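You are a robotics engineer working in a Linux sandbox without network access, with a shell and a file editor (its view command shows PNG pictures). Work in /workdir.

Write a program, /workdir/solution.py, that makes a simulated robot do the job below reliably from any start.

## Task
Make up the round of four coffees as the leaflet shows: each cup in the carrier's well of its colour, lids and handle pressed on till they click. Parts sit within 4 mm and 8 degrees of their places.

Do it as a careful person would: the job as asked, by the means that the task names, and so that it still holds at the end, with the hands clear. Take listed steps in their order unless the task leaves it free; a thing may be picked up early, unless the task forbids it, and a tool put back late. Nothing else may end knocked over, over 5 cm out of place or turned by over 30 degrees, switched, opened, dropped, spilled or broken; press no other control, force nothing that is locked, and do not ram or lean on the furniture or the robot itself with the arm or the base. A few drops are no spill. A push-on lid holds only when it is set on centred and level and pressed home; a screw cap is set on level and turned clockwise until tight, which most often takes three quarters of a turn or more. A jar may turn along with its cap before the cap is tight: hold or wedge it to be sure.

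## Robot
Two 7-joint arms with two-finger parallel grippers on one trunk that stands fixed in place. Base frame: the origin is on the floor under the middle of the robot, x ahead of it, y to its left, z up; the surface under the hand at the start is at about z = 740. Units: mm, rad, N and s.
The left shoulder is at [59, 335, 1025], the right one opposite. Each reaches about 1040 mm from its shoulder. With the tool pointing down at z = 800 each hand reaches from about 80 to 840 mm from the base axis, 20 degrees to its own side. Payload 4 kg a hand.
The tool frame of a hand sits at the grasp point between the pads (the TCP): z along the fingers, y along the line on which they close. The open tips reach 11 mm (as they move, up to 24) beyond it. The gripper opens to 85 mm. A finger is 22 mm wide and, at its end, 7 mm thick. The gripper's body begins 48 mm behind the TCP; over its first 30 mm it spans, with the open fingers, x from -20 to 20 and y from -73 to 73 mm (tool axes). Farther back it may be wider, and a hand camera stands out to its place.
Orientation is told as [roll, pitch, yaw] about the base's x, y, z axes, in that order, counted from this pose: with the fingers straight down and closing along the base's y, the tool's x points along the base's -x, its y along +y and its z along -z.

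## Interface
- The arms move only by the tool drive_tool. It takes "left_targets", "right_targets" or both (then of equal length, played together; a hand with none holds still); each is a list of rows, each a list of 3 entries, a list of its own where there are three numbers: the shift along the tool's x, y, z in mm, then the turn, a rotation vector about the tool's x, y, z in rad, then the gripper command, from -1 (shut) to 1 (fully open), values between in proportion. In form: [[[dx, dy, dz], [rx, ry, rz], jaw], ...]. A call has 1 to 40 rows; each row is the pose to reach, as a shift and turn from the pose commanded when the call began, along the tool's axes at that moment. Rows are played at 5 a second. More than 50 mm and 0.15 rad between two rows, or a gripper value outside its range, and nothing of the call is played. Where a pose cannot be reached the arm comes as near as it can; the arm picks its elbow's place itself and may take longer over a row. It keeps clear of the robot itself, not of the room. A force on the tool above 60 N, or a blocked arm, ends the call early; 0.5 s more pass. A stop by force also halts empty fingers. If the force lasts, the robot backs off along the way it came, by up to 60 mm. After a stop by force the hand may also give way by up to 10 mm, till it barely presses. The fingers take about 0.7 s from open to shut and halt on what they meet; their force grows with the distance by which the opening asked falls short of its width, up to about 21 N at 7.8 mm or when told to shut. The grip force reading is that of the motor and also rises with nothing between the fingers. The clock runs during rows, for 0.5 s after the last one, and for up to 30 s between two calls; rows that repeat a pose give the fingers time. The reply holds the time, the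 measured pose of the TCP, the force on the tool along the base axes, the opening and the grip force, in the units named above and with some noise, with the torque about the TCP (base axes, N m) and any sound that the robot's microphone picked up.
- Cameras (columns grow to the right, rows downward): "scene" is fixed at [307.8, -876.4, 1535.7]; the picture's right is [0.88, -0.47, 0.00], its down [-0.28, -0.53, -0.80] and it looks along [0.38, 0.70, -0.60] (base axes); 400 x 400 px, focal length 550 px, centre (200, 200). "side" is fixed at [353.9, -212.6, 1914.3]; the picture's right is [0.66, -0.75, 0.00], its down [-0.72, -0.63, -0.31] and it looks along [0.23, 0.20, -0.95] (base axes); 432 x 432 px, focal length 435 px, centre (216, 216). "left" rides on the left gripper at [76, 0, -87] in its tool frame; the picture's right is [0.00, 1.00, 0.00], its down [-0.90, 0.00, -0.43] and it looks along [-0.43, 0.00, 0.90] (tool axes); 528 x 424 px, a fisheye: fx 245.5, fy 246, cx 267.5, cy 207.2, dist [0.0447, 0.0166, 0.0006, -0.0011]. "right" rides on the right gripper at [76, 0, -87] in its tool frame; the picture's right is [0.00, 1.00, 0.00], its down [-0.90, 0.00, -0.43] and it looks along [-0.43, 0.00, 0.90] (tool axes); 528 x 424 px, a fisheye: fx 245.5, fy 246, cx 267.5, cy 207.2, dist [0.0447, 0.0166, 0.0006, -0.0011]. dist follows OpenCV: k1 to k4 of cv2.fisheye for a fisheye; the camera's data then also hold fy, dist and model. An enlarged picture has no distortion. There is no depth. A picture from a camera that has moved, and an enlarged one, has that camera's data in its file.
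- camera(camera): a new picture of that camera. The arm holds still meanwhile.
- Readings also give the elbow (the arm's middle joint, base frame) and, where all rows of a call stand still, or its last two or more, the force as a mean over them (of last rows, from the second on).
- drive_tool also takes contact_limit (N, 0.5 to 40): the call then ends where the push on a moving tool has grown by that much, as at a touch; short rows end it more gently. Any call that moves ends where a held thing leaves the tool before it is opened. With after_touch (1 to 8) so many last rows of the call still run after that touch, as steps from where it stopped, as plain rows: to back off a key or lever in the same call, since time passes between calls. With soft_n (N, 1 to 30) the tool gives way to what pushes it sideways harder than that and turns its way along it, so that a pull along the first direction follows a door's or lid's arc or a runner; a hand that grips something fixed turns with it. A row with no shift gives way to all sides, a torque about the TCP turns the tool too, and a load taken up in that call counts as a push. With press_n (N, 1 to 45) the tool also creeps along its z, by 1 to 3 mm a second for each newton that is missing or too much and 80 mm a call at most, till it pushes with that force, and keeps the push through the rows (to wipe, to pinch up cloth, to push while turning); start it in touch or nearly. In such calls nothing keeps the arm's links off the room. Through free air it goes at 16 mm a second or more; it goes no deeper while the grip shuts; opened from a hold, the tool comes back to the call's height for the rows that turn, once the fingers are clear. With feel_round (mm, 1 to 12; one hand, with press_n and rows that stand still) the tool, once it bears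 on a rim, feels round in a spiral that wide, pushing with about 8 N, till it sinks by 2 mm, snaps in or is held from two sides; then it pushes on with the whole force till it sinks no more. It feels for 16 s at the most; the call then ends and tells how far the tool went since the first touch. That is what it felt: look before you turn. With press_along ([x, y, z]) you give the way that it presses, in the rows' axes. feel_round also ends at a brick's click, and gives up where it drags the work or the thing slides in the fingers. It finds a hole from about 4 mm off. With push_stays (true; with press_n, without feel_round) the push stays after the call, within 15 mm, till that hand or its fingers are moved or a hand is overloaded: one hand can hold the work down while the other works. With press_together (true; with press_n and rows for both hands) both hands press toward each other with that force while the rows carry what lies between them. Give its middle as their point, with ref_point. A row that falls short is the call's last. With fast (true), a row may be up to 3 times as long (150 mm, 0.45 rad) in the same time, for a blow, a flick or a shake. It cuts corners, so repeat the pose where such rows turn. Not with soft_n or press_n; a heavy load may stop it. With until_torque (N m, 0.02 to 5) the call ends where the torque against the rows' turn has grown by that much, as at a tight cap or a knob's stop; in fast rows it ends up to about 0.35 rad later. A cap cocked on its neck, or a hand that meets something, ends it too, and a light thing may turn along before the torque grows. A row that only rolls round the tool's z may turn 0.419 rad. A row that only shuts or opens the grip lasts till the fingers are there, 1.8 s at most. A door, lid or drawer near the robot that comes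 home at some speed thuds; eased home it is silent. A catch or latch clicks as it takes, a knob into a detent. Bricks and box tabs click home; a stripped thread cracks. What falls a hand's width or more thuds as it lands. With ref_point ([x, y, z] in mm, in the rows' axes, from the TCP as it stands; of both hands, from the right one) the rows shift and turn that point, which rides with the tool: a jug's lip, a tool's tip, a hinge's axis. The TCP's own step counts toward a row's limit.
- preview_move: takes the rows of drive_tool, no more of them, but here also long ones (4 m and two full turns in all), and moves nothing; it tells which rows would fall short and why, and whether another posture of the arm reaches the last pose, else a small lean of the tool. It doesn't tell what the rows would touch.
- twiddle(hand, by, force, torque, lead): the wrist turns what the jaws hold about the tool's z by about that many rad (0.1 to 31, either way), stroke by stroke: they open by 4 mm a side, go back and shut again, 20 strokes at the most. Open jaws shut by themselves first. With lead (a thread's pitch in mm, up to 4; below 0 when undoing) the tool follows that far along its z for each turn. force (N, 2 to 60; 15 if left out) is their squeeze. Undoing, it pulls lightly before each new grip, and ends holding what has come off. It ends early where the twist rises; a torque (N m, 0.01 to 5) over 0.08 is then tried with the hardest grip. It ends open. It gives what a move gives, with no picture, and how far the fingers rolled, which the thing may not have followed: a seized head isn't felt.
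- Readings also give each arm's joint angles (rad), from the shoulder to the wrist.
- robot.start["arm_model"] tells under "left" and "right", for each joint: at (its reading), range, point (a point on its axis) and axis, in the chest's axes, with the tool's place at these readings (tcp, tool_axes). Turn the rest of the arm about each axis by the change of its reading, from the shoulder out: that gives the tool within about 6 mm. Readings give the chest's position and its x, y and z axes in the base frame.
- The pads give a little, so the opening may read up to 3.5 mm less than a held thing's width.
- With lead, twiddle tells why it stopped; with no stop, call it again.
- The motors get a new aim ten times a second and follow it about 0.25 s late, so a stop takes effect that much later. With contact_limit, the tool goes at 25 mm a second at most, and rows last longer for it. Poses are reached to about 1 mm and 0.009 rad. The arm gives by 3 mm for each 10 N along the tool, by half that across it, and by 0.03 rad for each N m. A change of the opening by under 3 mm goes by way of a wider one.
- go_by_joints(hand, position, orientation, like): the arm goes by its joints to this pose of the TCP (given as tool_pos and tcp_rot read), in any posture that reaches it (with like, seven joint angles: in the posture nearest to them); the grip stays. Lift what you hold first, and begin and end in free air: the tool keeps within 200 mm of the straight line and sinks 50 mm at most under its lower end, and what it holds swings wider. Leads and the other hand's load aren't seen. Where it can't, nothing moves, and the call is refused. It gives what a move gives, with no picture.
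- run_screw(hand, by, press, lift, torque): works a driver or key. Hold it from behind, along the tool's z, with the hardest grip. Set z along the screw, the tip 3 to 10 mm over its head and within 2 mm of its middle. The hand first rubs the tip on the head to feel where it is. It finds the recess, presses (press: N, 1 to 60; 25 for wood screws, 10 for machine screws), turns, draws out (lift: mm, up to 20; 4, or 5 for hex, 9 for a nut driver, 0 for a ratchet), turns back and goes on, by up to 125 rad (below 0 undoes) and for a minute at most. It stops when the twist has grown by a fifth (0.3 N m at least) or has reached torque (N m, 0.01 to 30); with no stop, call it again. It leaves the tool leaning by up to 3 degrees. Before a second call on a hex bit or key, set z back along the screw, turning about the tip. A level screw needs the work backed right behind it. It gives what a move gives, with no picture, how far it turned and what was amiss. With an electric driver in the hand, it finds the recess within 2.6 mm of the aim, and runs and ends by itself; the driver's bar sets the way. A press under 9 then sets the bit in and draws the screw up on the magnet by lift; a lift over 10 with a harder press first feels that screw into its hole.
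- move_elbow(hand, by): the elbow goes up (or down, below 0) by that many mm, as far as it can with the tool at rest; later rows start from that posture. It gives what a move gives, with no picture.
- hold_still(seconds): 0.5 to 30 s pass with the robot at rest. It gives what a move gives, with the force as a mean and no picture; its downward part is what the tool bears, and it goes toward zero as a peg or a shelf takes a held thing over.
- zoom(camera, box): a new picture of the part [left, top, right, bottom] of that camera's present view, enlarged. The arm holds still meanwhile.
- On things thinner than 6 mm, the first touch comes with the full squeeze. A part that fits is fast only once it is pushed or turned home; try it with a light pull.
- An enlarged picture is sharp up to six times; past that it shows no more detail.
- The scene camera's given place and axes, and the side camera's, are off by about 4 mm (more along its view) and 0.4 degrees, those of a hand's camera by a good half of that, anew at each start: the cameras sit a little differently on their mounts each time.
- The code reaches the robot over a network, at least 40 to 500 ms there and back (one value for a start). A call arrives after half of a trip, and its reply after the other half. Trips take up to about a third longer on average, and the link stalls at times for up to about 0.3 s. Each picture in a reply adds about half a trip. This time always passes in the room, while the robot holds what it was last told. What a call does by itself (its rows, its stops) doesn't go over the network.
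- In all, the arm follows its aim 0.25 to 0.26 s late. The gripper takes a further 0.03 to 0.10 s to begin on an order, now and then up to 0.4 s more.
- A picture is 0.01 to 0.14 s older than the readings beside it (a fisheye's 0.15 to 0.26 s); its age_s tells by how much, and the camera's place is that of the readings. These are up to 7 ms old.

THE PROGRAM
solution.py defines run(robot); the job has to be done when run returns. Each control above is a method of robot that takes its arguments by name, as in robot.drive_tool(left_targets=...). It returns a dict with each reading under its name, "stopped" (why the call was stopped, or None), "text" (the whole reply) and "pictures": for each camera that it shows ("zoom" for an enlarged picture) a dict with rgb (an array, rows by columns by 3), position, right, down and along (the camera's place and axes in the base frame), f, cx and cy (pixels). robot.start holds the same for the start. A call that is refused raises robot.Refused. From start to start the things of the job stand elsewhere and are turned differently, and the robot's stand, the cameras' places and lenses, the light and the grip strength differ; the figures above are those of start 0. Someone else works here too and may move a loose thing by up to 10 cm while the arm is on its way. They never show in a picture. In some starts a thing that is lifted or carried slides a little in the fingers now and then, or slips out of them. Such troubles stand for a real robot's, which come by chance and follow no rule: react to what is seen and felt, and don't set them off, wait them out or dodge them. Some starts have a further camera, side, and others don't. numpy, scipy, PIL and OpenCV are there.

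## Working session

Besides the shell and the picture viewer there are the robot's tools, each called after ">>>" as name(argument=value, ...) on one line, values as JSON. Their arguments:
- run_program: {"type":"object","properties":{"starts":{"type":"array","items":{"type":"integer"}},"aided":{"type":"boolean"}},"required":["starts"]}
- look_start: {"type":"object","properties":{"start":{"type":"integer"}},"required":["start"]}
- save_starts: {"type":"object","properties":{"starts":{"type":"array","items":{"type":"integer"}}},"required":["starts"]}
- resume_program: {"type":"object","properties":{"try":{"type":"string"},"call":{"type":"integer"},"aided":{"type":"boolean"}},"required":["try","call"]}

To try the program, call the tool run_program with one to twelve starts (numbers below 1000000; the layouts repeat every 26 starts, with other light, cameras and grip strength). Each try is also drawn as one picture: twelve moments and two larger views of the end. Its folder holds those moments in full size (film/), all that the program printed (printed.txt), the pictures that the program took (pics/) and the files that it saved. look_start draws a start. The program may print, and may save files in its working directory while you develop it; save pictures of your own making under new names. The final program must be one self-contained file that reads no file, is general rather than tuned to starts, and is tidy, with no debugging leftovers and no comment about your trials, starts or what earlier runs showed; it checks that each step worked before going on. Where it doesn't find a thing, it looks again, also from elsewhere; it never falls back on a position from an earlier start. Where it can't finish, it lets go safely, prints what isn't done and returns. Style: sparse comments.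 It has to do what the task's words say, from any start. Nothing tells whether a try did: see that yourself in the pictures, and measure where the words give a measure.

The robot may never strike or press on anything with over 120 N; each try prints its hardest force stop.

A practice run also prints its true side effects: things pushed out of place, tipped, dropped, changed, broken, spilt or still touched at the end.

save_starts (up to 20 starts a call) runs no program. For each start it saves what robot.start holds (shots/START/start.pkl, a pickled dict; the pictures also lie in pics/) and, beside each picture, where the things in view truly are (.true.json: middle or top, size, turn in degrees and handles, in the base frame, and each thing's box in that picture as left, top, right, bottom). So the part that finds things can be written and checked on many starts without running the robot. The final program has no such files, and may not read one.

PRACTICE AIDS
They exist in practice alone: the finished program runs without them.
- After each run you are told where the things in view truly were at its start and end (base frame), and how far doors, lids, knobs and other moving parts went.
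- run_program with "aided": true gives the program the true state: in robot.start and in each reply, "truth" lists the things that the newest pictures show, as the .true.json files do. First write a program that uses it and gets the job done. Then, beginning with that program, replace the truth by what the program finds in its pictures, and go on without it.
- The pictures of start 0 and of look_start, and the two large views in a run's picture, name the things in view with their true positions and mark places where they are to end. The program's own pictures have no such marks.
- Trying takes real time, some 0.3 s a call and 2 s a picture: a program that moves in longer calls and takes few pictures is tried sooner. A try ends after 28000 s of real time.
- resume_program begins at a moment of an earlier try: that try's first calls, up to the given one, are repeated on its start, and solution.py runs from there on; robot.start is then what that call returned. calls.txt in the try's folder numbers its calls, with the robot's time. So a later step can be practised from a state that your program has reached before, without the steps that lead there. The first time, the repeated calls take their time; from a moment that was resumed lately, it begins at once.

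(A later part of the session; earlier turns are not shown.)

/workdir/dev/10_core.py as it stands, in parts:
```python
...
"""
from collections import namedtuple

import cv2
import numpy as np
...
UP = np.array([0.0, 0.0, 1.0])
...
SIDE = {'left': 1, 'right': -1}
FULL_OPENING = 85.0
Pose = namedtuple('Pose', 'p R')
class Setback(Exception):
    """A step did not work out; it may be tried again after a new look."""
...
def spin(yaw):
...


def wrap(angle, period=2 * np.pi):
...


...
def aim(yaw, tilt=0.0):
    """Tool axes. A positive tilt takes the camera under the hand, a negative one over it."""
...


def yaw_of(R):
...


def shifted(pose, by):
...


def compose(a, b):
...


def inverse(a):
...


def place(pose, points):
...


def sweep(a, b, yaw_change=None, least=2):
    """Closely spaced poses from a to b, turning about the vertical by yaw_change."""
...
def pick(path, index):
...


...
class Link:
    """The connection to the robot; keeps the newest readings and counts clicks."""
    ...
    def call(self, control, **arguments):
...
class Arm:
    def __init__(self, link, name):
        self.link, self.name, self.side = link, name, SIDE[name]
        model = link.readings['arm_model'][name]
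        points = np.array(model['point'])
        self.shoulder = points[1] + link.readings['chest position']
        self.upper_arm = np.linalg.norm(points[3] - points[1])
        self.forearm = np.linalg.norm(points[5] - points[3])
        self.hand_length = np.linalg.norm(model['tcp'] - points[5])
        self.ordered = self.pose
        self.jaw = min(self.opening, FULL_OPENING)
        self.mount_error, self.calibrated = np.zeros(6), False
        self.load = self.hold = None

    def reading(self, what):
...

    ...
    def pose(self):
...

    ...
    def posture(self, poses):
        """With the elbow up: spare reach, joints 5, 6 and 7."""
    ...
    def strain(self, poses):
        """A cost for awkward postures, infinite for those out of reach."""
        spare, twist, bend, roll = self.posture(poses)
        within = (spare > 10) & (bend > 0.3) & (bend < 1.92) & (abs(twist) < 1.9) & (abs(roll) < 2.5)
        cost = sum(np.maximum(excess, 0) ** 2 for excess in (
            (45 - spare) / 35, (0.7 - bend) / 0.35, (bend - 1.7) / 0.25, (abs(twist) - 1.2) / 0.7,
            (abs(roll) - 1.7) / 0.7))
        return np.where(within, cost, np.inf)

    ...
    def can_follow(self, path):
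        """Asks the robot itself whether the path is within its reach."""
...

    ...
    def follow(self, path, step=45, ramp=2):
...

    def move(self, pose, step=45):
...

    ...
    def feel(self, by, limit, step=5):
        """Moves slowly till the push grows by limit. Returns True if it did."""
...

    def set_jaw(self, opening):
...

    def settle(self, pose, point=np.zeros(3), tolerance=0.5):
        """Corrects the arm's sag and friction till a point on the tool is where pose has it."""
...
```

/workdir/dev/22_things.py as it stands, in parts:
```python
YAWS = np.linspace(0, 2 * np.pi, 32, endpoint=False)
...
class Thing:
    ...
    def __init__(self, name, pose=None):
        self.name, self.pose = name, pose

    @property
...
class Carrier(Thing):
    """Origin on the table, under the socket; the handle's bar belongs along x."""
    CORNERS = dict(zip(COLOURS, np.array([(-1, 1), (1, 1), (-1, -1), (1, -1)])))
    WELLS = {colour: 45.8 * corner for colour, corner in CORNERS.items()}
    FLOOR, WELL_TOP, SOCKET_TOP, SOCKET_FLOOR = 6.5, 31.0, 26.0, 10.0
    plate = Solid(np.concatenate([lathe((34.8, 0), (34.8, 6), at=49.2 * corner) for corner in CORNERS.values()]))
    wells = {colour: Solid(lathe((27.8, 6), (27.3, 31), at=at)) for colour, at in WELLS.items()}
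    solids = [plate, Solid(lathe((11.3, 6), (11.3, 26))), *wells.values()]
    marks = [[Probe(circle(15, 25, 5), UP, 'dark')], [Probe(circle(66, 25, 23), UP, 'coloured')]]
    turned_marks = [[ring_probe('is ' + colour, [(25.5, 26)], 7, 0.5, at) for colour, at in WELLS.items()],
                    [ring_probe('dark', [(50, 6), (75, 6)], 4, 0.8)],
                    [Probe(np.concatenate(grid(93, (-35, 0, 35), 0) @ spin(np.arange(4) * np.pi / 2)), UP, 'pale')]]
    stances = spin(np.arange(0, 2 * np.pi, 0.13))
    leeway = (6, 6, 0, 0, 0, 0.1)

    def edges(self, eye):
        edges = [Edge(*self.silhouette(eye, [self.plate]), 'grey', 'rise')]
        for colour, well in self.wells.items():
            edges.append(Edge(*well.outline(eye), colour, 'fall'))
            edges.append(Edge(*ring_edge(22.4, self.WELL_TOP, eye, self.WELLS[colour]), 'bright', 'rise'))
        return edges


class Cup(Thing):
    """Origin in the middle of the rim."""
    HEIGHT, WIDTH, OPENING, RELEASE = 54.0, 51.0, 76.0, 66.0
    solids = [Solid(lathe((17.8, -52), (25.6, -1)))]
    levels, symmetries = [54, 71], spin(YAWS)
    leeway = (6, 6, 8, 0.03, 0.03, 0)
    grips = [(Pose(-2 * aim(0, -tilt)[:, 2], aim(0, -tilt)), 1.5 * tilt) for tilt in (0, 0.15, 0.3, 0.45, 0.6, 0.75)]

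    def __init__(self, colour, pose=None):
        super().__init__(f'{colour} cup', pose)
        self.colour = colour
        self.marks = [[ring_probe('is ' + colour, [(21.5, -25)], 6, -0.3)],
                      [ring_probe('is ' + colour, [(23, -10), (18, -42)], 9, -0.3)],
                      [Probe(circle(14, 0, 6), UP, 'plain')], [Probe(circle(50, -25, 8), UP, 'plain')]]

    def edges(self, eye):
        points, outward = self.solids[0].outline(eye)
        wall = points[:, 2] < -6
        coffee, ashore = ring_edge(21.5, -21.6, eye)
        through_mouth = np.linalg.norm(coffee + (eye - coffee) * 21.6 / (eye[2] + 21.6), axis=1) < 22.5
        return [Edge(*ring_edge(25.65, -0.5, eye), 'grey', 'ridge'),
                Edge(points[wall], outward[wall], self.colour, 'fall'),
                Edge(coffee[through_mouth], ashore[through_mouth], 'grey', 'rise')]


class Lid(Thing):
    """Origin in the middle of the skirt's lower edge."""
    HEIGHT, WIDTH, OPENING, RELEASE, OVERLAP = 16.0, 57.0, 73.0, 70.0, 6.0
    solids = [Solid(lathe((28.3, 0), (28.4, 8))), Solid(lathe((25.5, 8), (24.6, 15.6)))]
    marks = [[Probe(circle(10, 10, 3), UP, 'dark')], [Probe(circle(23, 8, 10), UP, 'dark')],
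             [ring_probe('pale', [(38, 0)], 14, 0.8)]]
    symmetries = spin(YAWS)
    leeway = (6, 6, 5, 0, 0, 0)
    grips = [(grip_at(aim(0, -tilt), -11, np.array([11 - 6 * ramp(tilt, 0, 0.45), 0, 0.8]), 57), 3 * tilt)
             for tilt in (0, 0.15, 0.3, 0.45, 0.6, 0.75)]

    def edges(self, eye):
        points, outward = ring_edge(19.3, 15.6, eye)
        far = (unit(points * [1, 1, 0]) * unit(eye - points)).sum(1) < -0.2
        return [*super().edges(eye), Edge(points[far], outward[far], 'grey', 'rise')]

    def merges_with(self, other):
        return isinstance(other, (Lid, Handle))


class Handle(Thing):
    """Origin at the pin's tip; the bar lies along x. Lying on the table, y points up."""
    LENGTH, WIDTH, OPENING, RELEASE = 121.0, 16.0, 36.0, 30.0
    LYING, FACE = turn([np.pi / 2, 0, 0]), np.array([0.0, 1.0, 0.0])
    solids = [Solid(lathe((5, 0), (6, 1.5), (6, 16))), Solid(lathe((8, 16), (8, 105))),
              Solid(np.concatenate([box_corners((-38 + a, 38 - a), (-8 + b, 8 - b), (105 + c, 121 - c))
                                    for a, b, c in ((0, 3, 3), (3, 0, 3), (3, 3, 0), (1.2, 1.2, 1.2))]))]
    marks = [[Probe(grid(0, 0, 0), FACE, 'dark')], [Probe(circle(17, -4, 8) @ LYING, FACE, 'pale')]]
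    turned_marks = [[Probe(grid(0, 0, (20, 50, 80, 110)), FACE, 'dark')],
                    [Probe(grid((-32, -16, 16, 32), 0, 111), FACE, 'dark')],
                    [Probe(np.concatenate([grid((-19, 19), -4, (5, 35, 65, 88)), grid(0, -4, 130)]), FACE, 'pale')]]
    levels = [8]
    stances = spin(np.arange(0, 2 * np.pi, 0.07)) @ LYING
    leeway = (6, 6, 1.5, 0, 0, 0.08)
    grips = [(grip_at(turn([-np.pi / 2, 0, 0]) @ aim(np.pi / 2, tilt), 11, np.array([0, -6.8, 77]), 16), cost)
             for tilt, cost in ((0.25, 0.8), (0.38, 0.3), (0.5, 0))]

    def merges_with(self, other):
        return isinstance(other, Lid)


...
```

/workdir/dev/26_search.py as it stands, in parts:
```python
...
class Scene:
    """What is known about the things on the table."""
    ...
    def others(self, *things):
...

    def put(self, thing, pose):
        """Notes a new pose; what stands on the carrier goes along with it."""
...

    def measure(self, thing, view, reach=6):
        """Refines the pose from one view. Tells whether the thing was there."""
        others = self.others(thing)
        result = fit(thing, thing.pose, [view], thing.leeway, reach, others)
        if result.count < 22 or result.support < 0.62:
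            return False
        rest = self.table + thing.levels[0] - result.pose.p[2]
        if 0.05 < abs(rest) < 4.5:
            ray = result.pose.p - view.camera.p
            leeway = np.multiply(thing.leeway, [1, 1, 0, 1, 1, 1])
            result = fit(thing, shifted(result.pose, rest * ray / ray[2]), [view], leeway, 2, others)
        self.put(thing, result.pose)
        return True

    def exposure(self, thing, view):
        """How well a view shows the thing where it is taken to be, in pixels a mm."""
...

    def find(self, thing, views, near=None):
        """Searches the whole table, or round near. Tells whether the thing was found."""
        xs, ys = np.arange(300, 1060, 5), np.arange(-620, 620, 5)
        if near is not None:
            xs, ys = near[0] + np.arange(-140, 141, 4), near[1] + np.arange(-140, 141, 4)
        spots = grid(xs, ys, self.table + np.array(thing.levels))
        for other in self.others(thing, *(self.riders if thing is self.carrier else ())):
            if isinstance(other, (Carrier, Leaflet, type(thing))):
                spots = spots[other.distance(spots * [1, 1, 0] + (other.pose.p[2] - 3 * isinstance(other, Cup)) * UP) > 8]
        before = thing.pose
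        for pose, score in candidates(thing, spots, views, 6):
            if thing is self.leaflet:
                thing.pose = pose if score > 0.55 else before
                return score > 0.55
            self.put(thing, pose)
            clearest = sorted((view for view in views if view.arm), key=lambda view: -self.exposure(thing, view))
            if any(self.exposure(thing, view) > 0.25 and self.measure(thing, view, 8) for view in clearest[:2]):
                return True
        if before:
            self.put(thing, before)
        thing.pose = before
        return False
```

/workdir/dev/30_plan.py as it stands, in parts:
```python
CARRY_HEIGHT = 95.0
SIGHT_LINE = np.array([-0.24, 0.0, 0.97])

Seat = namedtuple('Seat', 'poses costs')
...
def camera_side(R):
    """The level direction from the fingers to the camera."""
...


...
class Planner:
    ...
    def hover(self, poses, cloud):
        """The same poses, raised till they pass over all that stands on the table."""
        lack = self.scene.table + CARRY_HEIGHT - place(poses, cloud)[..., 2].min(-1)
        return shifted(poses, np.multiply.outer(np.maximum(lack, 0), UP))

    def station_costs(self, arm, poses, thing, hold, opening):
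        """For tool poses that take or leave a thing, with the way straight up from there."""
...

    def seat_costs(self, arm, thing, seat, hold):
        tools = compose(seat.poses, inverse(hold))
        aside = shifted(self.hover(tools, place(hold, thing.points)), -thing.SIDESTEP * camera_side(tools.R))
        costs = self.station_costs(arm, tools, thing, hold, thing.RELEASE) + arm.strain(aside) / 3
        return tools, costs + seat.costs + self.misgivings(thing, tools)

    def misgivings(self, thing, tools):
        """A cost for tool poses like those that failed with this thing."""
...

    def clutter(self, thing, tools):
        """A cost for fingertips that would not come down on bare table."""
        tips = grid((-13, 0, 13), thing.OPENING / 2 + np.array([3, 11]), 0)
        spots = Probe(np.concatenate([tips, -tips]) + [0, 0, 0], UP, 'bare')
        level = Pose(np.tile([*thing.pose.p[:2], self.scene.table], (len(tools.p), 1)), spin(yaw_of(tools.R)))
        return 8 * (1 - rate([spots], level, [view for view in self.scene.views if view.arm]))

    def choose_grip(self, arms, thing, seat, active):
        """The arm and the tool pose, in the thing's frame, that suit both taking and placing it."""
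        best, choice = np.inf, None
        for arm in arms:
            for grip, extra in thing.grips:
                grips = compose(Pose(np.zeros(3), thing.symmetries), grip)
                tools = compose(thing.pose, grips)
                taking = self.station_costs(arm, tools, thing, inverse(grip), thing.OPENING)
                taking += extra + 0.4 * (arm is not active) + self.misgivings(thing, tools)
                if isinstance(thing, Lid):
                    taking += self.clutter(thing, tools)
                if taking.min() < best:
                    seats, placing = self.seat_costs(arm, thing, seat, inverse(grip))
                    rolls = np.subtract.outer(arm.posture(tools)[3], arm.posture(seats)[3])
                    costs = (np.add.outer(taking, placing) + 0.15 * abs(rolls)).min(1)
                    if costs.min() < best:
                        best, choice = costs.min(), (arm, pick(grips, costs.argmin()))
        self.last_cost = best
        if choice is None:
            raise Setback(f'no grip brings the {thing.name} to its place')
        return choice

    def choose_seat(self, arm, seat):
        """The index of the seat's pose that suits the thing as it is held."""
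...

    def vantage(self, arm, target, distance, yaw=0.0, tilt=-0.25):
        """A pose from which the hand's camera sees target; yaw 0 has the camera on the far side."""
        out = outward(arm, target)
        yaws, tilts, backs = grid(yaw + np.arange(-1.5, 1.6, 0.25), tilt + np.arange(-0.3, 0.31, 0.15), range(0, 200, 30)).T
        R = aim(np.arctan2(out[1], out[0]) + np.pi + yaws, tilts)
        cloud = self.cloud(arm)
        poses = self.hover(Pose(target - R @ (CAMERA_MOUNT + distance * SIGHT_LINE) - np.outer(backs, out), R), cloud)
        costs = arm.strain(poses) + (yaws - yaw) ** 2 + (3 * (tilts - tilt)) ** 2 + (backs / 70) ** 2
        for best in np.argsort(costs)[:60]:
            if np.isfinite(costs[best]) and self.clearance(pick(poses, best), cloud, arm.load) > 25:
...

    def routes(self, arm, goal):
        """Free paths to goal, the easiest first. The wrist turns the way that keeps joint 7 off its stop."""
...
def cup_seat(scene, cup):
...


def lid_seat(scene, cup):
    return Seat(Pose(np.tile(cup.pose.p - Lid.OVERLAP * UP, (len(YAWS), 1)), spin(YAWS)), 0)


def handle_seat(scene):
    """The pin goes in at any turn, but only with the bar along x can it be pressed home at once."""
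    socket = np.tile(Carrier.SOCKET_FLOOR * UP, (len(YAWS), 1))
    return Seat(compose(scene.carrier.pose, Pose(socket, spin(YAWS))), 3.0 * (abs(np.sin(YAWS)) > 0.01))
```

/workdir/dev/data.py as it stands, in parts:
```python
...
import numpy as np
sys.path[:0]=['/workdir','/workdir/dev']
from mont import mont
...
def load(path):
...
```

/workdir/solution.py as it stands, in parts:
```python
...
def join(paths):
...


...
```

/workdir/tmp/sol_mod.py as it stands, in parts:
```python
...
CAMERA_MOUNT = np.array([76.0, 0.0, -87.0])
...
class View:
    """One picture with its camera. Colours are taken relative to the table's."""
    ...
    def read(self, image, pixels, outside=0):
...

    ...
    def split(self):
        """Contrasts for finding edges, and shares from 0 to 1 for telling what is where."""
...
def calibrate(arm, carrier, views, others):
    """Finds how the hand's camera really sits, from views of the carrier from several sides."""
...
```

```bash
cd /workdir && export PYTHONPATH=dev:$PYTHONPATH OMP_NUM_THREADS=1 OPENBLAS_NUM_THREADS=1 && python3 - <<'E'
def sub(f,*pairs):
    s=open(f).read()
    for a,b in pairs:
        assert s.count(a)==1,(f,a,s.count(a))
        s=s.replace(a,b)
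    open(f,'w').write(s)
open('dev/ed.py','w').write('''def sub(f,*pairs):
    f='/workdir/dev/'+f; s=open(f).read()
    for a,b in pairs:
        assert s.count(a)==1,(f,a,s.count(a))
        s=s.replace(a,b)
    open(f,'w').write(s)
''')
sub('dev/10_core.py',
 ("(abs(roll) < 2.5)","(abs(roll) < 2.75)"),
 ("from collections import namedtuple\n","from collections import namedtuple\nfrom itertools import islice\n"),
 ("        self.load = self.hold = None\n","        self.load = self.hold = self.taken_at = None\n"))
sub('dev/22_things.py',
 ("((0.25, 0.8), (0.38, 0.3), (0.5, 0))","((0.45, 0), (0.56, 0), (0.66, 0.3))"),
 ("        self.name, self.pose = name, pose\n","        self.name, self.pose, self.sure = name, pose, False\n"),
 ("HEIGHT, WIDTH, OPENING, RELEASE = 54.0, 51.0, 76.0, 66.0","HEIGHT, WIDTH, OPENING, RELEASE, ENTRY = 54.0, 51.0, 76.0, 66.0, 24.5"),
 ("HEIGHT, WIDTH, OPENING, RELEASE, OVERLAP = 16.0, 57.0, 73.0, 70.0, 6.0","WIDTH, OPENING, RELEASE, ENTRY = 57.0, 73.0, 70.0, 6.0"),
 ("LENGTH, WIDTH, OPENING, RELEASE = 121.0, 16.0, 36.0, 30.0","WIDTH, OPENING, RELEASE, ENTRY = 16.0, 36.0, 30.0, 16.0"),
 ("FLOOR, WELL_TOP, SOCKET_TOP, SOCKET_FLOOR = 6.5, 31.0, 26.0, 10.0","FLOOR, WELL_TOP, SOCKET_FLOOR = 6.5, 31.0, 10.0"))
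sub('dev/26_search.py',
 ("        self.put(thing, result.pose)\n        return True\n","        self.put(thing, result.pose)\n        thing.sure = True\n        return True\n"),
 ('''                thing.pose = pose if score > 0.55 else before
                return score > 0.55
''','''                thing.pose, thing.sure = (pose, True) if score > 0.55 else (before, False)
                return thing.sure
'''),
 ("        thing.pose = before\n        return False",'''        thing.pose, thing.sure = before, False
        return False

    def track(self, thing, view):
        """Finds a thing where it was, or near there."""
        return self.measure(thing, view) or self.find(thing, [view], thing.pose.p)'''))
sub('dev/30_plan.py',
 ("        self.last_cost = best\n",""),
 (" + [0, 0, 0], UP, 'bare')",", UP, 'bare')"),
 ("        lack = self.scene.table + CARRY_HEIGHT - place(poses, cloud)[..., 2].min(-1)\n",
  "        height = CARRY_HEIGHT + 60 * (self.scene.handle in self.scene.riders)\n        lack = self.scene.table + height - place(poses, cloud)[..., 2].min(-1)\n"),
 ("SIGHT_LINE = np.array([-0.24, 0.0, 0.97])\n","SIGHT_LINE, SIGHT_LINE_PAST_LOAD = np.array([-0.24, 0.0, 0.97]), np.array([0.1, 0.0, 1.0])\n"),
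 ('''        R = aim(np.arctan2(out[1], out[0]) + np.pi + yaws, tilts)
        cloud = self.cloud(arm)
        poses = self.hover(Pose(target - R @ (CAMERA_MOUNT + distance * SIGHT_LINE) - np.outer(backs, out), R), cloud)
''','''        headings, cloud = np.arctan2(out[1], out[0]) + np.pi + yaws, self.cloud(arm)
        R = spin(headings - yaw_of(arm.ordered.R)) @ arm.ordered.R if isinstance(arm.load, Cup) else aim(headings, tilts)
        sight = CAMERA_MOUNT + distance * (SIGHT_LINE_PAST_LOAD if arm.load else SIGHT_LINE)
        poses = self.hover(Pose(target - R @ sight - np.outer(backs, out), R), cloud)
'''),
 ('''def lid_seat(scene, cup):
    return Seat(Pose(np.tile(cup.pose.p - Lid.OVERLAP * UP, (len(YAWS), 1)), spin(YAWS)), 0)
''','''def lid_seat(cups):
    rims = np.repeat([cup.pose.p for cup in cups], len(YAWS), axis=0)
    return Seat(Pose(rims - Lid.ENTRY * UP, spin(np.tile(YAWS, len(cups)))), 0)
'''),
 ('''    """The pin goes in at any turn, but only with the bar along x can it be pressed home at once."""
''','''    """The pin goes in at any turn; the bar is set straight afterwards."""
'''),
 ("3.0 * (abs(np.sin(YAWS)) > 0.01))","0.3 * abs(np.sin(YAWS)))"))
E
cat > dev/40_job.py <<'E'


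LOOKOUTS = [(690, -300), (680, 250), (500, 0), (880, -380), (450, -350), (800, 350), (450, 350), (780, 0)]
TRIES = 8


class Handler:
    """Looks, travels, takes and brings."""

    def __init__(self, robot):
        self.link = Link(robot)
        self.arms = [Arm(self.link, name) for name in SIDE]
        self.scene = Scene()
        self.planner = Planner(self.scene)
        self.active = None

    def lift_clear(self, arm):
        above = self.planner.hover(arm.ordered, self.planner.cloud(arm))
        if above.p[2] > arm.ordered.p[2] + 1:
            arm.follow(sweep(arm.ordered, above), 20, 3)

    def travel(self, arm, goal):
        self.lift_clear(arm)
        for path in islice(self.planner.routes(arm, goal), 5):
            if arm.can_follow(path):
                return arm.follow(path, *((30, 3) if arm.load else (45, 2)))
        self.planner.grudges.append((arm.load, goal))
        raise Setback(f'the {arm.name} hand finds no free way')

    def park(self, arm):
        self.travel(arm, Pose(np.array([330.0, 520.0 * arm.side, 1080.0]), aim(np.pi + 0.3 * arm.side)))

    def engage(self, arm):
        if arm is not self.active:
            self.park(next(other for other in self.arms if other is not arm))
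            self.active = arm

    def look(self, arm):
        self.link.call('hold_still', seconds=0.7)
        view = View(self.link.call('camera', camera=arm.name)['pictures'][arm.name], arm)
        self.scene.views = [*self.scene.views[-1:], view]
        if arm.load:
            self.check_hold(arm, view)
        return view

    def look_at(self, arm, spot, distance, **how):
        self.engage(arm)
        self.travel(arm, self.planner.vantage(arm, np.array([*spot[:2], self.scene.table]), distance, **how))
        return self.look(arm)

    def check_hold(self, arm, view):
        """Measures how the load lies in the fingers; it may have slid or swung between the pads."""
        thing, tool = arm.load, arm.pose
        if arm.opening < thing.WIDTH - 8:
            raise Setback(f'the {thing.name} slipped out')
        thing.pose = compose(tool, arm.hold)
        x, y, z = tool.R.T
        swing = np.concatenate([np.cross(y, thing.pose.p - tool.p - 15 * z), y])
        freedoms = np.array([*np.pad([4 * x, 0.6 * y, 4 * z], ((0, 0), (0, 3))), 0.1 * swing])
        result = fit(thing, thing.pose, [view], freedoms, 5, self.scene.others(thing))
        if result.count > 15 and result.support > 0.55:
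            thing.pose, arm.hold = result.pose, compose(inverse(tool), result.pose)

    def sight(self, arm, thing, allowed):
        """Measures a thing anew; it must not have gone farther than allowed."""
        before, view = thing.pose, self.look(arm)
        if not self.scene.track(thing, view):
            raise Setback(f'the {thing.name} is not where it was')
        if np.linalg.norm((thing.pose.p - before.p)[:2]) > allowed:
            raise Setback(f'the {thing.name} has moved')
        return view

    def watch_neighbours(self, view, *known):
        for thing in self.scene.others(self.scene.leaflet, *self.scene.riders, *known):
            if self.scene.exposure(thing, view) > 0.6:
                self.scene.track(thing, view)

    def search(self, things, fixed_views=()):
        """Looks from one place after another till the things are found."""
        for spot in [thing.pose.p for thing in things if thing.pose] + LOOKOUTS:
            missing = [thing for thing in things if not thing.sure]
            if not missing:
                break
            arm = next((arm for arm in self.arms if arm.load), self.arms[int(spot[1] < 0)])
            try:
                view = self.look_at(arm, spot, 390)
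            except Setback:
                if arm.load and arm.opening < arm.load.WIDTH - 8:
                    raise
                continue
            for thing in missing:
                if not (isinstance(thing, Lid) and any(not lid.sure for lid in missing[:missing.index(thing)]
                                                       if isinstance(lid, Lid))):
                    self.scene.find(thing, [view, *fixed_views])

    def require(self, thing):
        self.search([thing])
        if not thing.sure:
            raise Setback(f'the {thing.name} was not found')

    def tune_camera(self, arm):
        scene = self.scene
        self.require(scene.carrier)
        views = []
        for distance, yaw, tilt in ((300, -1.5, -0.1), (230, 0, -0.5), (220, 1.5, 0)):
            views.append(self.look_at(arm, scene.carrier.pose.p, distance, yaw=yaw, tilt=tilt))
            if not scene.measure(scene.carrier, views[-1], 8):
                scene.find(scene.carrier, views[-1:], scene.carrier.pose.p)
                raise Setback('the carrier is not where it was')
        result = calibrate(arm, scene.carrier, views, scene.others(scene.carrier))
        if result.support < 0.65:
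            arm.mount_error = np.zeros(6)
            raise Setback('the views of the carrier do not agree')
        share = 1 / (1 + sum(other.calibrated for other in self.arms))
        scene.table += share * (result.pose.p[2] - scene.table)
        scene.put(scene.carrier, Pose(np.array([*result.pose.p[:2], scene.table]), result.pose.R))
        arm.calibrated = True

    def lower(self, arm, thing, tool, gap):
        """Feels its way down to gap over the tool pose."""
        if arm.feel(tool.p + gap * UP - arm.ordered.p, 3):
            self.planner.grudges.append((thing, tool))
            raise Setback(f'the {arm.name} hand met something on its way down')

    def take(self, thing, seat):
        """Picks a thing up with a grip that suits its seat. Returns the arm."""
        self.require(thing)
        arm, grip = self.planner.choose_grip(self.arms, thing, seat, self.active)
        if not arm.calibrated:
            self.tune_camera(arm)
        self.engage(arm)
        arm.jaw = thing.OPENING
        self.travel(arm, self.planner.hover(compose(thing.pose, grip), self.planner.cloud(arm)))
        self.watch_neighbours(self.sight(arm, thing, 25), thing)
        tool = compose(thing.pose, grip)
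        if not self.planner.has_room(arm, tool, thing, inverse(grip), thing.OPENING):
            raise Setback(f'there is no room to grip the {thing.name} this way')
        arm.move(self.planner.hover(tool, self.planner.cloud(arm)), 20)
        self.lower(arm, thing, tool, 3)
        self.sight(arm, thing, 6)
        arm.settle(compose(thing.pose, grip))
        arm.set_jaw(0)
        if abs(arm.opening - thing.WIDTH) > 3.5:
            thing.sure = False
            self.planner.grudges.append((thing, tool))
            raise Setback(f'the fingers missed the {thing.name}')
        hold = compose(inverse(arm.pose), thing.pose)
        arm.load, arm.hold, arm.taken_at = thing, Pose(hold.p * [1, 0, 1], hold.R), arm.pose
        self.lift_clear(arm)
        self.look(arm)
        return arm

    def holder(self, thing, seat):
        return next((arm for arm in self.arms if arm.load is thing), None) or self.take(thing, seat)

    def bring(self, arm, seat_of, index, cup=None):
        """Carries the load to its seat and lowers it till it touches. Returns how far it is then over the seat."""
        thing, scene = arm.load, self.scene

        def tool():
            return compose(pick(seat_of().poses, index), inverse(arm.hold))

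        def above():
            return self.planner.hover(tool(), self.planner.cloud(arm))

        self.travel(arm, shifted(above(), -thing.SIDESTEP * camera_side(tool().R)))
        view = self.sight(arm, scene.carrier, 25)
        self.watch_neighbours(view, thing, scene.carrier)
        if cup:
            scene.measure(cup, view, 4)
        if not self.planner.has_room(arm, tool(), thing, arm.hold, thing.RELEASE):
            raise Setback(f'there is no room to place the {thing.name} this way')
        self.travel(arm, above())
        self.lower(arm, thing, tool(), thing.ENTRY + 7)
        self.sight(arm, scene.carrier, 6)
        arm.settle(shifted(tool(), (thing.ENTRY + 5) * UP), arm.hold.p)
        depth = thing.ENTRY + 5 + (-3 if thing is scene.handle else 4)
        arm.feel(-depth * UP, 2.5, 2.5)
        return arm.pose.p[2] - tool().p[2]

    def release(self, arm):
        thing = arm.load
        thing.pose = compose(arm.pose, arm.hold)
        arm.set_jaw(thing.RELEASE)
        arm.load = None
        if thing is self.scene.handle:
            arm.move(shifted(arm.ordered, -50 * arm.ordered.R[:, 2]), 20)

    def press(self, arm, forces):
        """Pushes down, harder each time, till it clicks."""
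        clicks = self.link.clicks
        for force in forces:
            arm.feel(-(force + 6) * UP, force, 2.5)
            arm.move(arm.pose, 10)
            if self.link.clicks > clicks:
                return True
        return False

    def put_back(self, arm):
        thing = arm.load
        self.travel(arm, self.planner.hover(arm.taken_at, self.planner.cloud(arm)))
        arm.feel(arm.taken_at.p - 3 * UP - arm.ordered.p, 2.5)
        self.release(arm)
        thing.sure = False
        self.lift_clear(arm)

    def recover(self):
        """After a setback: notes what was lost, opens an empty hand and takes it up."""
        self.link.call('hold_still', seconds=0.5)
        arm = self.active
        if arm.load and arm.opening < arm.load.WIDTH - 8:
            thing, arm.load = arm.load, None
            thing.pose = Pose(np.array([*arm.pose.p[:2], self.scene.table + thing.levels[0]]), thing.stances[0])
            thing.sure = False
        if not arm.load and arm.jaw == 0:
            arm.set_jaw(min(arm.opening + 20, FULL_OPENING))
        self.lift_clear(arm)


class Job(Handler):
    def __init__(self, robot):
        super().__init__(robot)
        self.open_cups = []
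        self.done = []

    def survey(self):
        scene, pictures = self.scene, self.link.robot.start['pictures']
        arms = {arm.name: arm for arm in self.arms}
        views = [View(picture, arms.get(name)) for name, picture in pictures.items()]
        scene.find(scene.leaflet, views)
        self.search([thing for thing in scene.things if thing is not scene.leaflet], [v for v in views if not v.arm])

    def serve(self, cup):
        scene = self.scene
        self.require(scene.carrier)
        arm = self.holder(cup, cup_seat(scene, cup))
        index = self.planner.choose_seat(arm, cup_seat(scene, cup))
        if self.bring(arm, lambda: cup_seat(scene, cup), index) > 5:
            raise Setback(f'the {cup.name} did not go into its well')
        self.sight(arm, scene.carrier, 4)
        self.release(arm)
        self.lift_clear(arm)
        view = self.sight(arm, cup, 60)
        scene.track(scene.carrier, view)
        if np.linalg.norm((cup.pose.p - cup_seat(scene, cup).poses.p[0])[:2]) > 4:
            raise Setback(f'the {cup.name} does not stand in the middle of its well')
        scene.riders.append(cup)
        self.open_cups.append(cup)

    def cover(self, lid):
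        scene = self.scene
        self.require(scene.carrier)
        arm = self.holder(lid, lid_seat(self.open_cups))
        which, index = divmod(self.planner.choose_seat(arm, lid_seat(self.open_cups)), len(YAWS))
        cup = self.open_cups[which]
        if self.bring(arm, lambda: lid_seat([cup]), index, cup) > 4:
            raise Setback(f'the lid did not go over the rim of the {cup.name}')
        if not self.press(arm, (18, 26, 34)):
            raise Setback(f'the lid of the {cup.name} did not click')
        self.release(arm)
        lid.pose = pick(lid_seat([cup]).poses, 0)
        scene.riders.append(lid)
        self.open_cups.remove(cup)

    def stand_handle(self):
        scene, handle = self.scene, self.scene.handle
        self.require(scene.carrier)
        arm = self.holder(handle, handle_seat(scene))
        index = self.planner.choose_seat(arm, handle_seat(scene))
        if self.bring(arm, lambda: handle_seat(scene), index) > 12:
            raise Setback('the handle did not go into its socket')
        self.release(arm)
        handle.pose = pick(handle_seat(scene).poses, index)
        scene.riders.append(handle)

    def lock_handle(self):
        """Grips the bar from above, sets it straight and presses it home."""
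        scene, handle = self.scene, self.scene.handle
        self.require(scene.carrier)
        arm, grip, twist = self.planner.choose_bar_grip(self.arms, self.active)
        if not arm.calibrated:
            self.tune_camera(arm)
        self.engage(arm)
        arm.jaw = 44
        self.travel(arm, self.planner.hover(compose(handle.pose, grip), self.planner.cloud(arm)))
        self.sight(arm, scene.carrier, 25)
        tool = compose(handle.pose, grip)
        arm.move(self.planner.hover(tool, self.planner.cloud(arm)), 20)
        self.lower(arm, handle, tool, 2)
        self.sight(arm, scene.carrier, 6)
        arm.settle(compose(handle.pose, grip))
        arm.set_jaw(0)
        if abs(arm.opening - handle.WIDTH) > 3.5:
            raise Setback('the fingers missed the bar of the handle')
        twist = wrap(yaw_of(scene.carrier.pose.R) - yaw_of(handle.pose.R), np.pi)
        handle.pose = Pose(handle.pose.p, spin(twist) @ handle.pose.R)
        arm.follow(sweep(arm.ordered, Pose(arm.ordered.p, spin(twist) @ arm.ordered.R)), 10, 3)
        if not self.press(arm, (10, 18, 28)):
            raise Setback('the handle did not click')
        arm.set_jaw(40)

    def attempt(self, step, *arguments):
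        for _ in range(TRIES):
            try:
                return step(*arguments)
            except Setback as setback:
                print(f'Trying again: {setback}.')
                self.recover()
        raise Setback('too many tries')

    def work(self):
        scene = self.scene
        self.survey()
        for cup in scene.cups:
            self.attempt(self.serve, cup)
        while self.open_cups:
            loose = [lid for lid in scene.lids if lid not in scene.riders]
            self.attempt(self.cover, max(loose, key=lambda lid: np.linalg.norm(lid.pose.p[:2]) if lid.sure else 0))
        self.attempt(self.stand_handle)
        self.attempt(self.lock_handle)
        self.park(self.active)


def run(robot):
    job = Job(robot)
    try:
        job.work()
    except Setback as setback:
        print(f'Not done: {setback}.')
E
python3 - <<'E'
import sys; sys.path.insert(0,'/workdir/dev')
from ed import sub
sub('30_plan.py',
('''    def seat_costs(self''','''    def has_room(self, arm, tool, thing, hold, opening):
        return np.isfinite(self.station_costs(arm, pick(tool, None), thing, hold, opening)[0])

    def seat_costs(self'''),
('''    def vantage(self''','''    def choose_bar_grip(self, arms, active):
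        """The arm and the grip, in the handle's frame, for turning the standing handle by its bar."""
        handle = self.scene.handle
        twist = wrap(yaw_of(self.scene.carrier.pose.R) - yaw_of(handle.pose.R), np.pi)
        choices = []
        for arm in arms:
            for grip, extra in handle.bar_grips:
                tool = compose(handle.pose, grip)
                poses = sweep(shifted(tool, 45 * UP), Pose(tool.p, spin(twist) @ tool.R))
                cost = arm.strain(poses).mean() + extra + (arm is not active) + self.misgivings(handle, pick(tool, None))
                choices.append((cost[0], arm, grip))
        cost, arm, grip = min(choices, key=lambda choice: choice[0])
        if not np.isfinite(cost):
            raise Setback('the bar of the handle is out of reach')
        return arm, grip

    def vantage(self'''))
sub('40_job.py',("arm, grip, twist = self.planner.choose_bar_grip","arm, grip = self.planner.choose_bar_grip"))
sub('22_things.py',('''(0.66, 0.3))]
''','''(0.66, 0.3))]
    bar_grips = [(Pose(113 * UP - 15 * aim(yaw, tilt)[:, 2], aim(yaw, tilt)), 3 * abs(tilt))
                 for yaw in (0, np.pi) for tilt in (-0.4, -0.2, 0, 0.2, 0.4)]
'''))
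E
cat > dev/90_debug.py <<'E'


# ---- practice only ----
import pickle, time, traceback
_L = open('trace.txt', 'w'); _LOG = []; _T0 = time.process_time(); _J = []; _N = [0]
def _say(*a):
    print(f'[{_N[0]} {_J[0].link.readings.get("clock", 0):.0f}s]', *a, file=_L, flush=True)
def _f(v, d=1): return '(' + ' '.join(f'{x:.{d}f}' for x in np.atleast_1d(v)) + ')'
def _centre(t):
    z = {Cup: -27, Lid: 8, Handle: 60.5, Carrier: 15.5}[type(t)]
    return t.pose.p + z * t.pose.R[:, 2]
def _err(t):
    if not t.pose or isinstance(t, Leaflet): return ''
    key = {Cup: t.name.split()[0] + ' espresso cup', Lid: 'espresso lid', Handle: 'carrier handle', Carrier: 'cup carrier'}[type(t)]
    c = [o for o in _J[0].link.readings.get('truth') or [] if o['name'] == key]
    s = f'{t.name} {_f(_centre(t))} tilt {np.degrees(np.arccos(min(1, t.pose.R[2, 2]))):.1f}'
    if isinstance(t, Carrier): s += f' yaw {np.degrees(yaw_of(t.pose.R)):.1f}'
    if not c: return s
    o = min(c, key=lambda o: np.linalg.norm(o['centre'] - _centre(t)))
    e = _centre(t) - o['centre']
    return s + f' ERR {_f(e)}{"!!" if np.linalg.norm(e[:2]) > 2 else ""} true tilt {o["tilt"]} yaw {o["yaw"]}'
_call = Link.call
def _c(self, control, **a):
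    r = _call(self, control, **a); _N[0] += 1
    if r.get('stopped') or r.get('heard'):
        arm = _J[0].active or _J[0].arms[0]
        _say('   ', control, 'stopped:', str(r.get('stopped'))[:110], 'heard:', r.get('heard'), _f(arm.pose.p), 'F', _f(arm.force), 'open', arm.opening)
    if control == 'preview_move' and 'fall short' in r['text']: _say('    preview:', r['text'][:260].replace('\n', ' '))
    if control == 'camera':
        j = _J[0]
        _LOG.append(dict(cam=a['camera'], pic=r['pictures'][a['camera']], truth=r.get('truth'), tag=str(_N[0]),
                         state={k: v for k, v in self.readings.items() if k not in ('pictures', 'arm_model', 'truth', 'text')},
                         poses=[t.pose and tuple(t.pose) for t in j.scene.things], table=j.scene.table,
                         riders=[j.scene.things.index(t) for t in j.scene.riders],
                         arms={x.name: (x.mount_error, x.load and j.scene.things.index(x.load), x.hold and tuple(x.hold)) for x in j.arms}))
        _say(f'  pic {len(_LOG) - 1}', a['camera'])
    return r
Link.call = _c
_fit = fit; _FITS = []
def fit(*a, **k):
    r = _fit(*a, **k); _FITS.append(r); return r
def _wrap(cls, name, after=None, before=None):
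    g = getattr(cls, name)
    def w(self, *a, **k):
        if before: before(self, *a, **k)
        r = g(self, *a, **k)
        if after: after(self, r, *a, **k)
        return r
    setattr(cls, name, w)
def _sup(): return f'sup {_FITS[-1].support:.2f}/{_FITS[-1].count}'
_wrap(Scene, 'measure', lambda s, r, t, *a: _say('      measure', r, _sup(), _err(t)))
_wrap(Scene, 'find', lambda s, r, t, *a: _say('      find', t.name, r, _f(t.pose.p) if r else ''))
_wrap(Handler, 'check_hold', lambda s, r, arm, v: _say('      hold', _sup(), _f(arm.hold.p), 'open', arm.opening, _err(arm.load)))
_wrap(Handler, 'tune_camera', lambda s, r, arm: _say('  tuned', arm.name, _f(arm.mount_error[:3]), _f(arm.mount_error[3:], 4), 'table', _f(s.scene.table), _err(s.scene.carrier)))
_wrap(Handler, 'travel', lambda s, r, arm, g: _say('  at', arm.name, _f(g.p, 0), 'yaw', _f(np.degrees(yaw_of(g.R)), 0), 'tilt', _f(np.degrees(np.arccos(min(1, -g.R[2, 2]))), 0), 'j567', _f(arm.reading('joint angles')[4:], 2), 'model', _f(arm.posture(g)[1:], 2)))
_wrap(Handler, 'bring', lambda s, r, arm, *a: _say('  brought', _f(r)))
_wrap(Handler, 'press', lambda s, r, arm, *a: _say('  pressed', r, _f(arm.pose.p), 'F', _f(arm.force)))
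_wrap(Arm, 'set_jaw', lambda s, r, o: _say('  jaw', o, '->', s.opening, 'grip', s.reading('grip_force'), _f(s.pose.p), 'F', _f(s.force)))
for _n in ('serve', 'cover', 'stand_handle', 'lock_handle', 'put_back'):
    _wrap(Job, _n, before=lambda s, *a, _n=_n: _say('==', _n, *[x.name for x in a], f'cpu {time.process_time() - _T0:.0f}'))
_wrap(Job, '__init__', before=lambda s, r: _J.append(s))
_si = Setback.__init__
def _sinit(self, *a): _say('  SETBACK', *a); _si(self, *a)
Setback.__init__ = _sinit
_run = run
def run(robot):
    try:
        _run(robot)
    except Exception:
        _say(traceback.format_exc()); raise
    finally:
        _say('end', f'cpu {time.process_time() - _T0:.0f}')
        for l in _LOG: l['pic'] = dict(l['pic'], rgb=np.asarray(l['pic']['rgb'], np.uint8))
        pickle.dump(_LOG, open('log.pkl', 'wb'))
E
cat > build.sh <<'E'
cd /workdir; cat dev/[1-4][0-9]_*.py > solution.py; [ "$1" = final ] || cat dev/90_debug.py >> solution.py; python3 -m pyflakes solution.py 2>/dev/null; python3 -c "import solution"; wc -l solution.py
E
sh build.sh; df -h /workdir | tail -1
```

```text
1365 solution.py
/dev/vda        252G  1.7G   80G   2% /
```

>>> run_program(starts=[2], aided=true)

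```text
start 2: the program ran to its end; ended at 763 s after 485 calls; force stops 0; side effects: none; picture: runs/012_start2/film.png
truly, at the start (base frame, mm): cup carrier middle [598.0, 7.0, 755.0], turned -90.0 degrees; red espresso cup middle [479.0, 148.0, 767.0], turned -17.0 degrees; green espresso cup middle [744.0, 101.0, 767.0], turned 105.0 degrees; blue espresso cup middle [437.0, 16.0, 767.0], turned -154.0 degrees; yellow espresso cup middle [506.0, 399.0, 767.0], turned 178.0 degrees; espresso lid middle [788.0, -326.0, 748.0], turned 104.0 degrees; espresso lid middle [530.0, -361.0, 748.0], turned -1.0 degrees; espresso lid middle [741.0, -131.0, 748.0], turned 175.0 degrees; espresso lid middle [613.0, -188.0, 748.0], turned 141.0 degrees; carrier handle middle [445.0, -182.0, 748.0], turned -22.0 degrees
truly, at the end (base frame, mm): cup carrier middle [598.0, 7.0, 755.0], turned -90.0 degrees; red espresso cup middle [642.0, 53.0, 774.0], turned -22.0 degrees; green espresso cup middle [643.0, -38.0, 774.0], turned 95.0 degrees; blue espresso cup middle [550.0, 53.0, 774.0], turned -143.0 degrees; yellow espresso cup middle [506.0, 399.0, 767.0], turned 178.0 degrees; espresso lid middle [788.0, -326.0, 748.0], turned 104.0 degrees; espresso lid middle [530.0, -361.0, 748.0], turned -1.0 degrees; espresso lid middle [741.0, -131.0, 748.0], turned 175.0 degrees; espresso lid middle [613.0, -188.0, 748.0], turned 141.0 degrees; carrier handle middle [445.0, -182.0, 748.0], turned -22.0 degrees; leaflet middle [910.0, -3.0, 873.0], turned -93.0 degrees
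Trying again: the green cup is not where it was.
Trying again: the blue cup is not where it was.
Trying again: the blue cup was not found.
Trying again: the blue cup was not found.
Trying again: the blue cup was not found.
Trying again: the blue cup was not found.
Trying again: the blue cup was not found.
Trying again: the blue cup was not found.
Trying again: the blue cup was not found.
Not done: too many tries.
```

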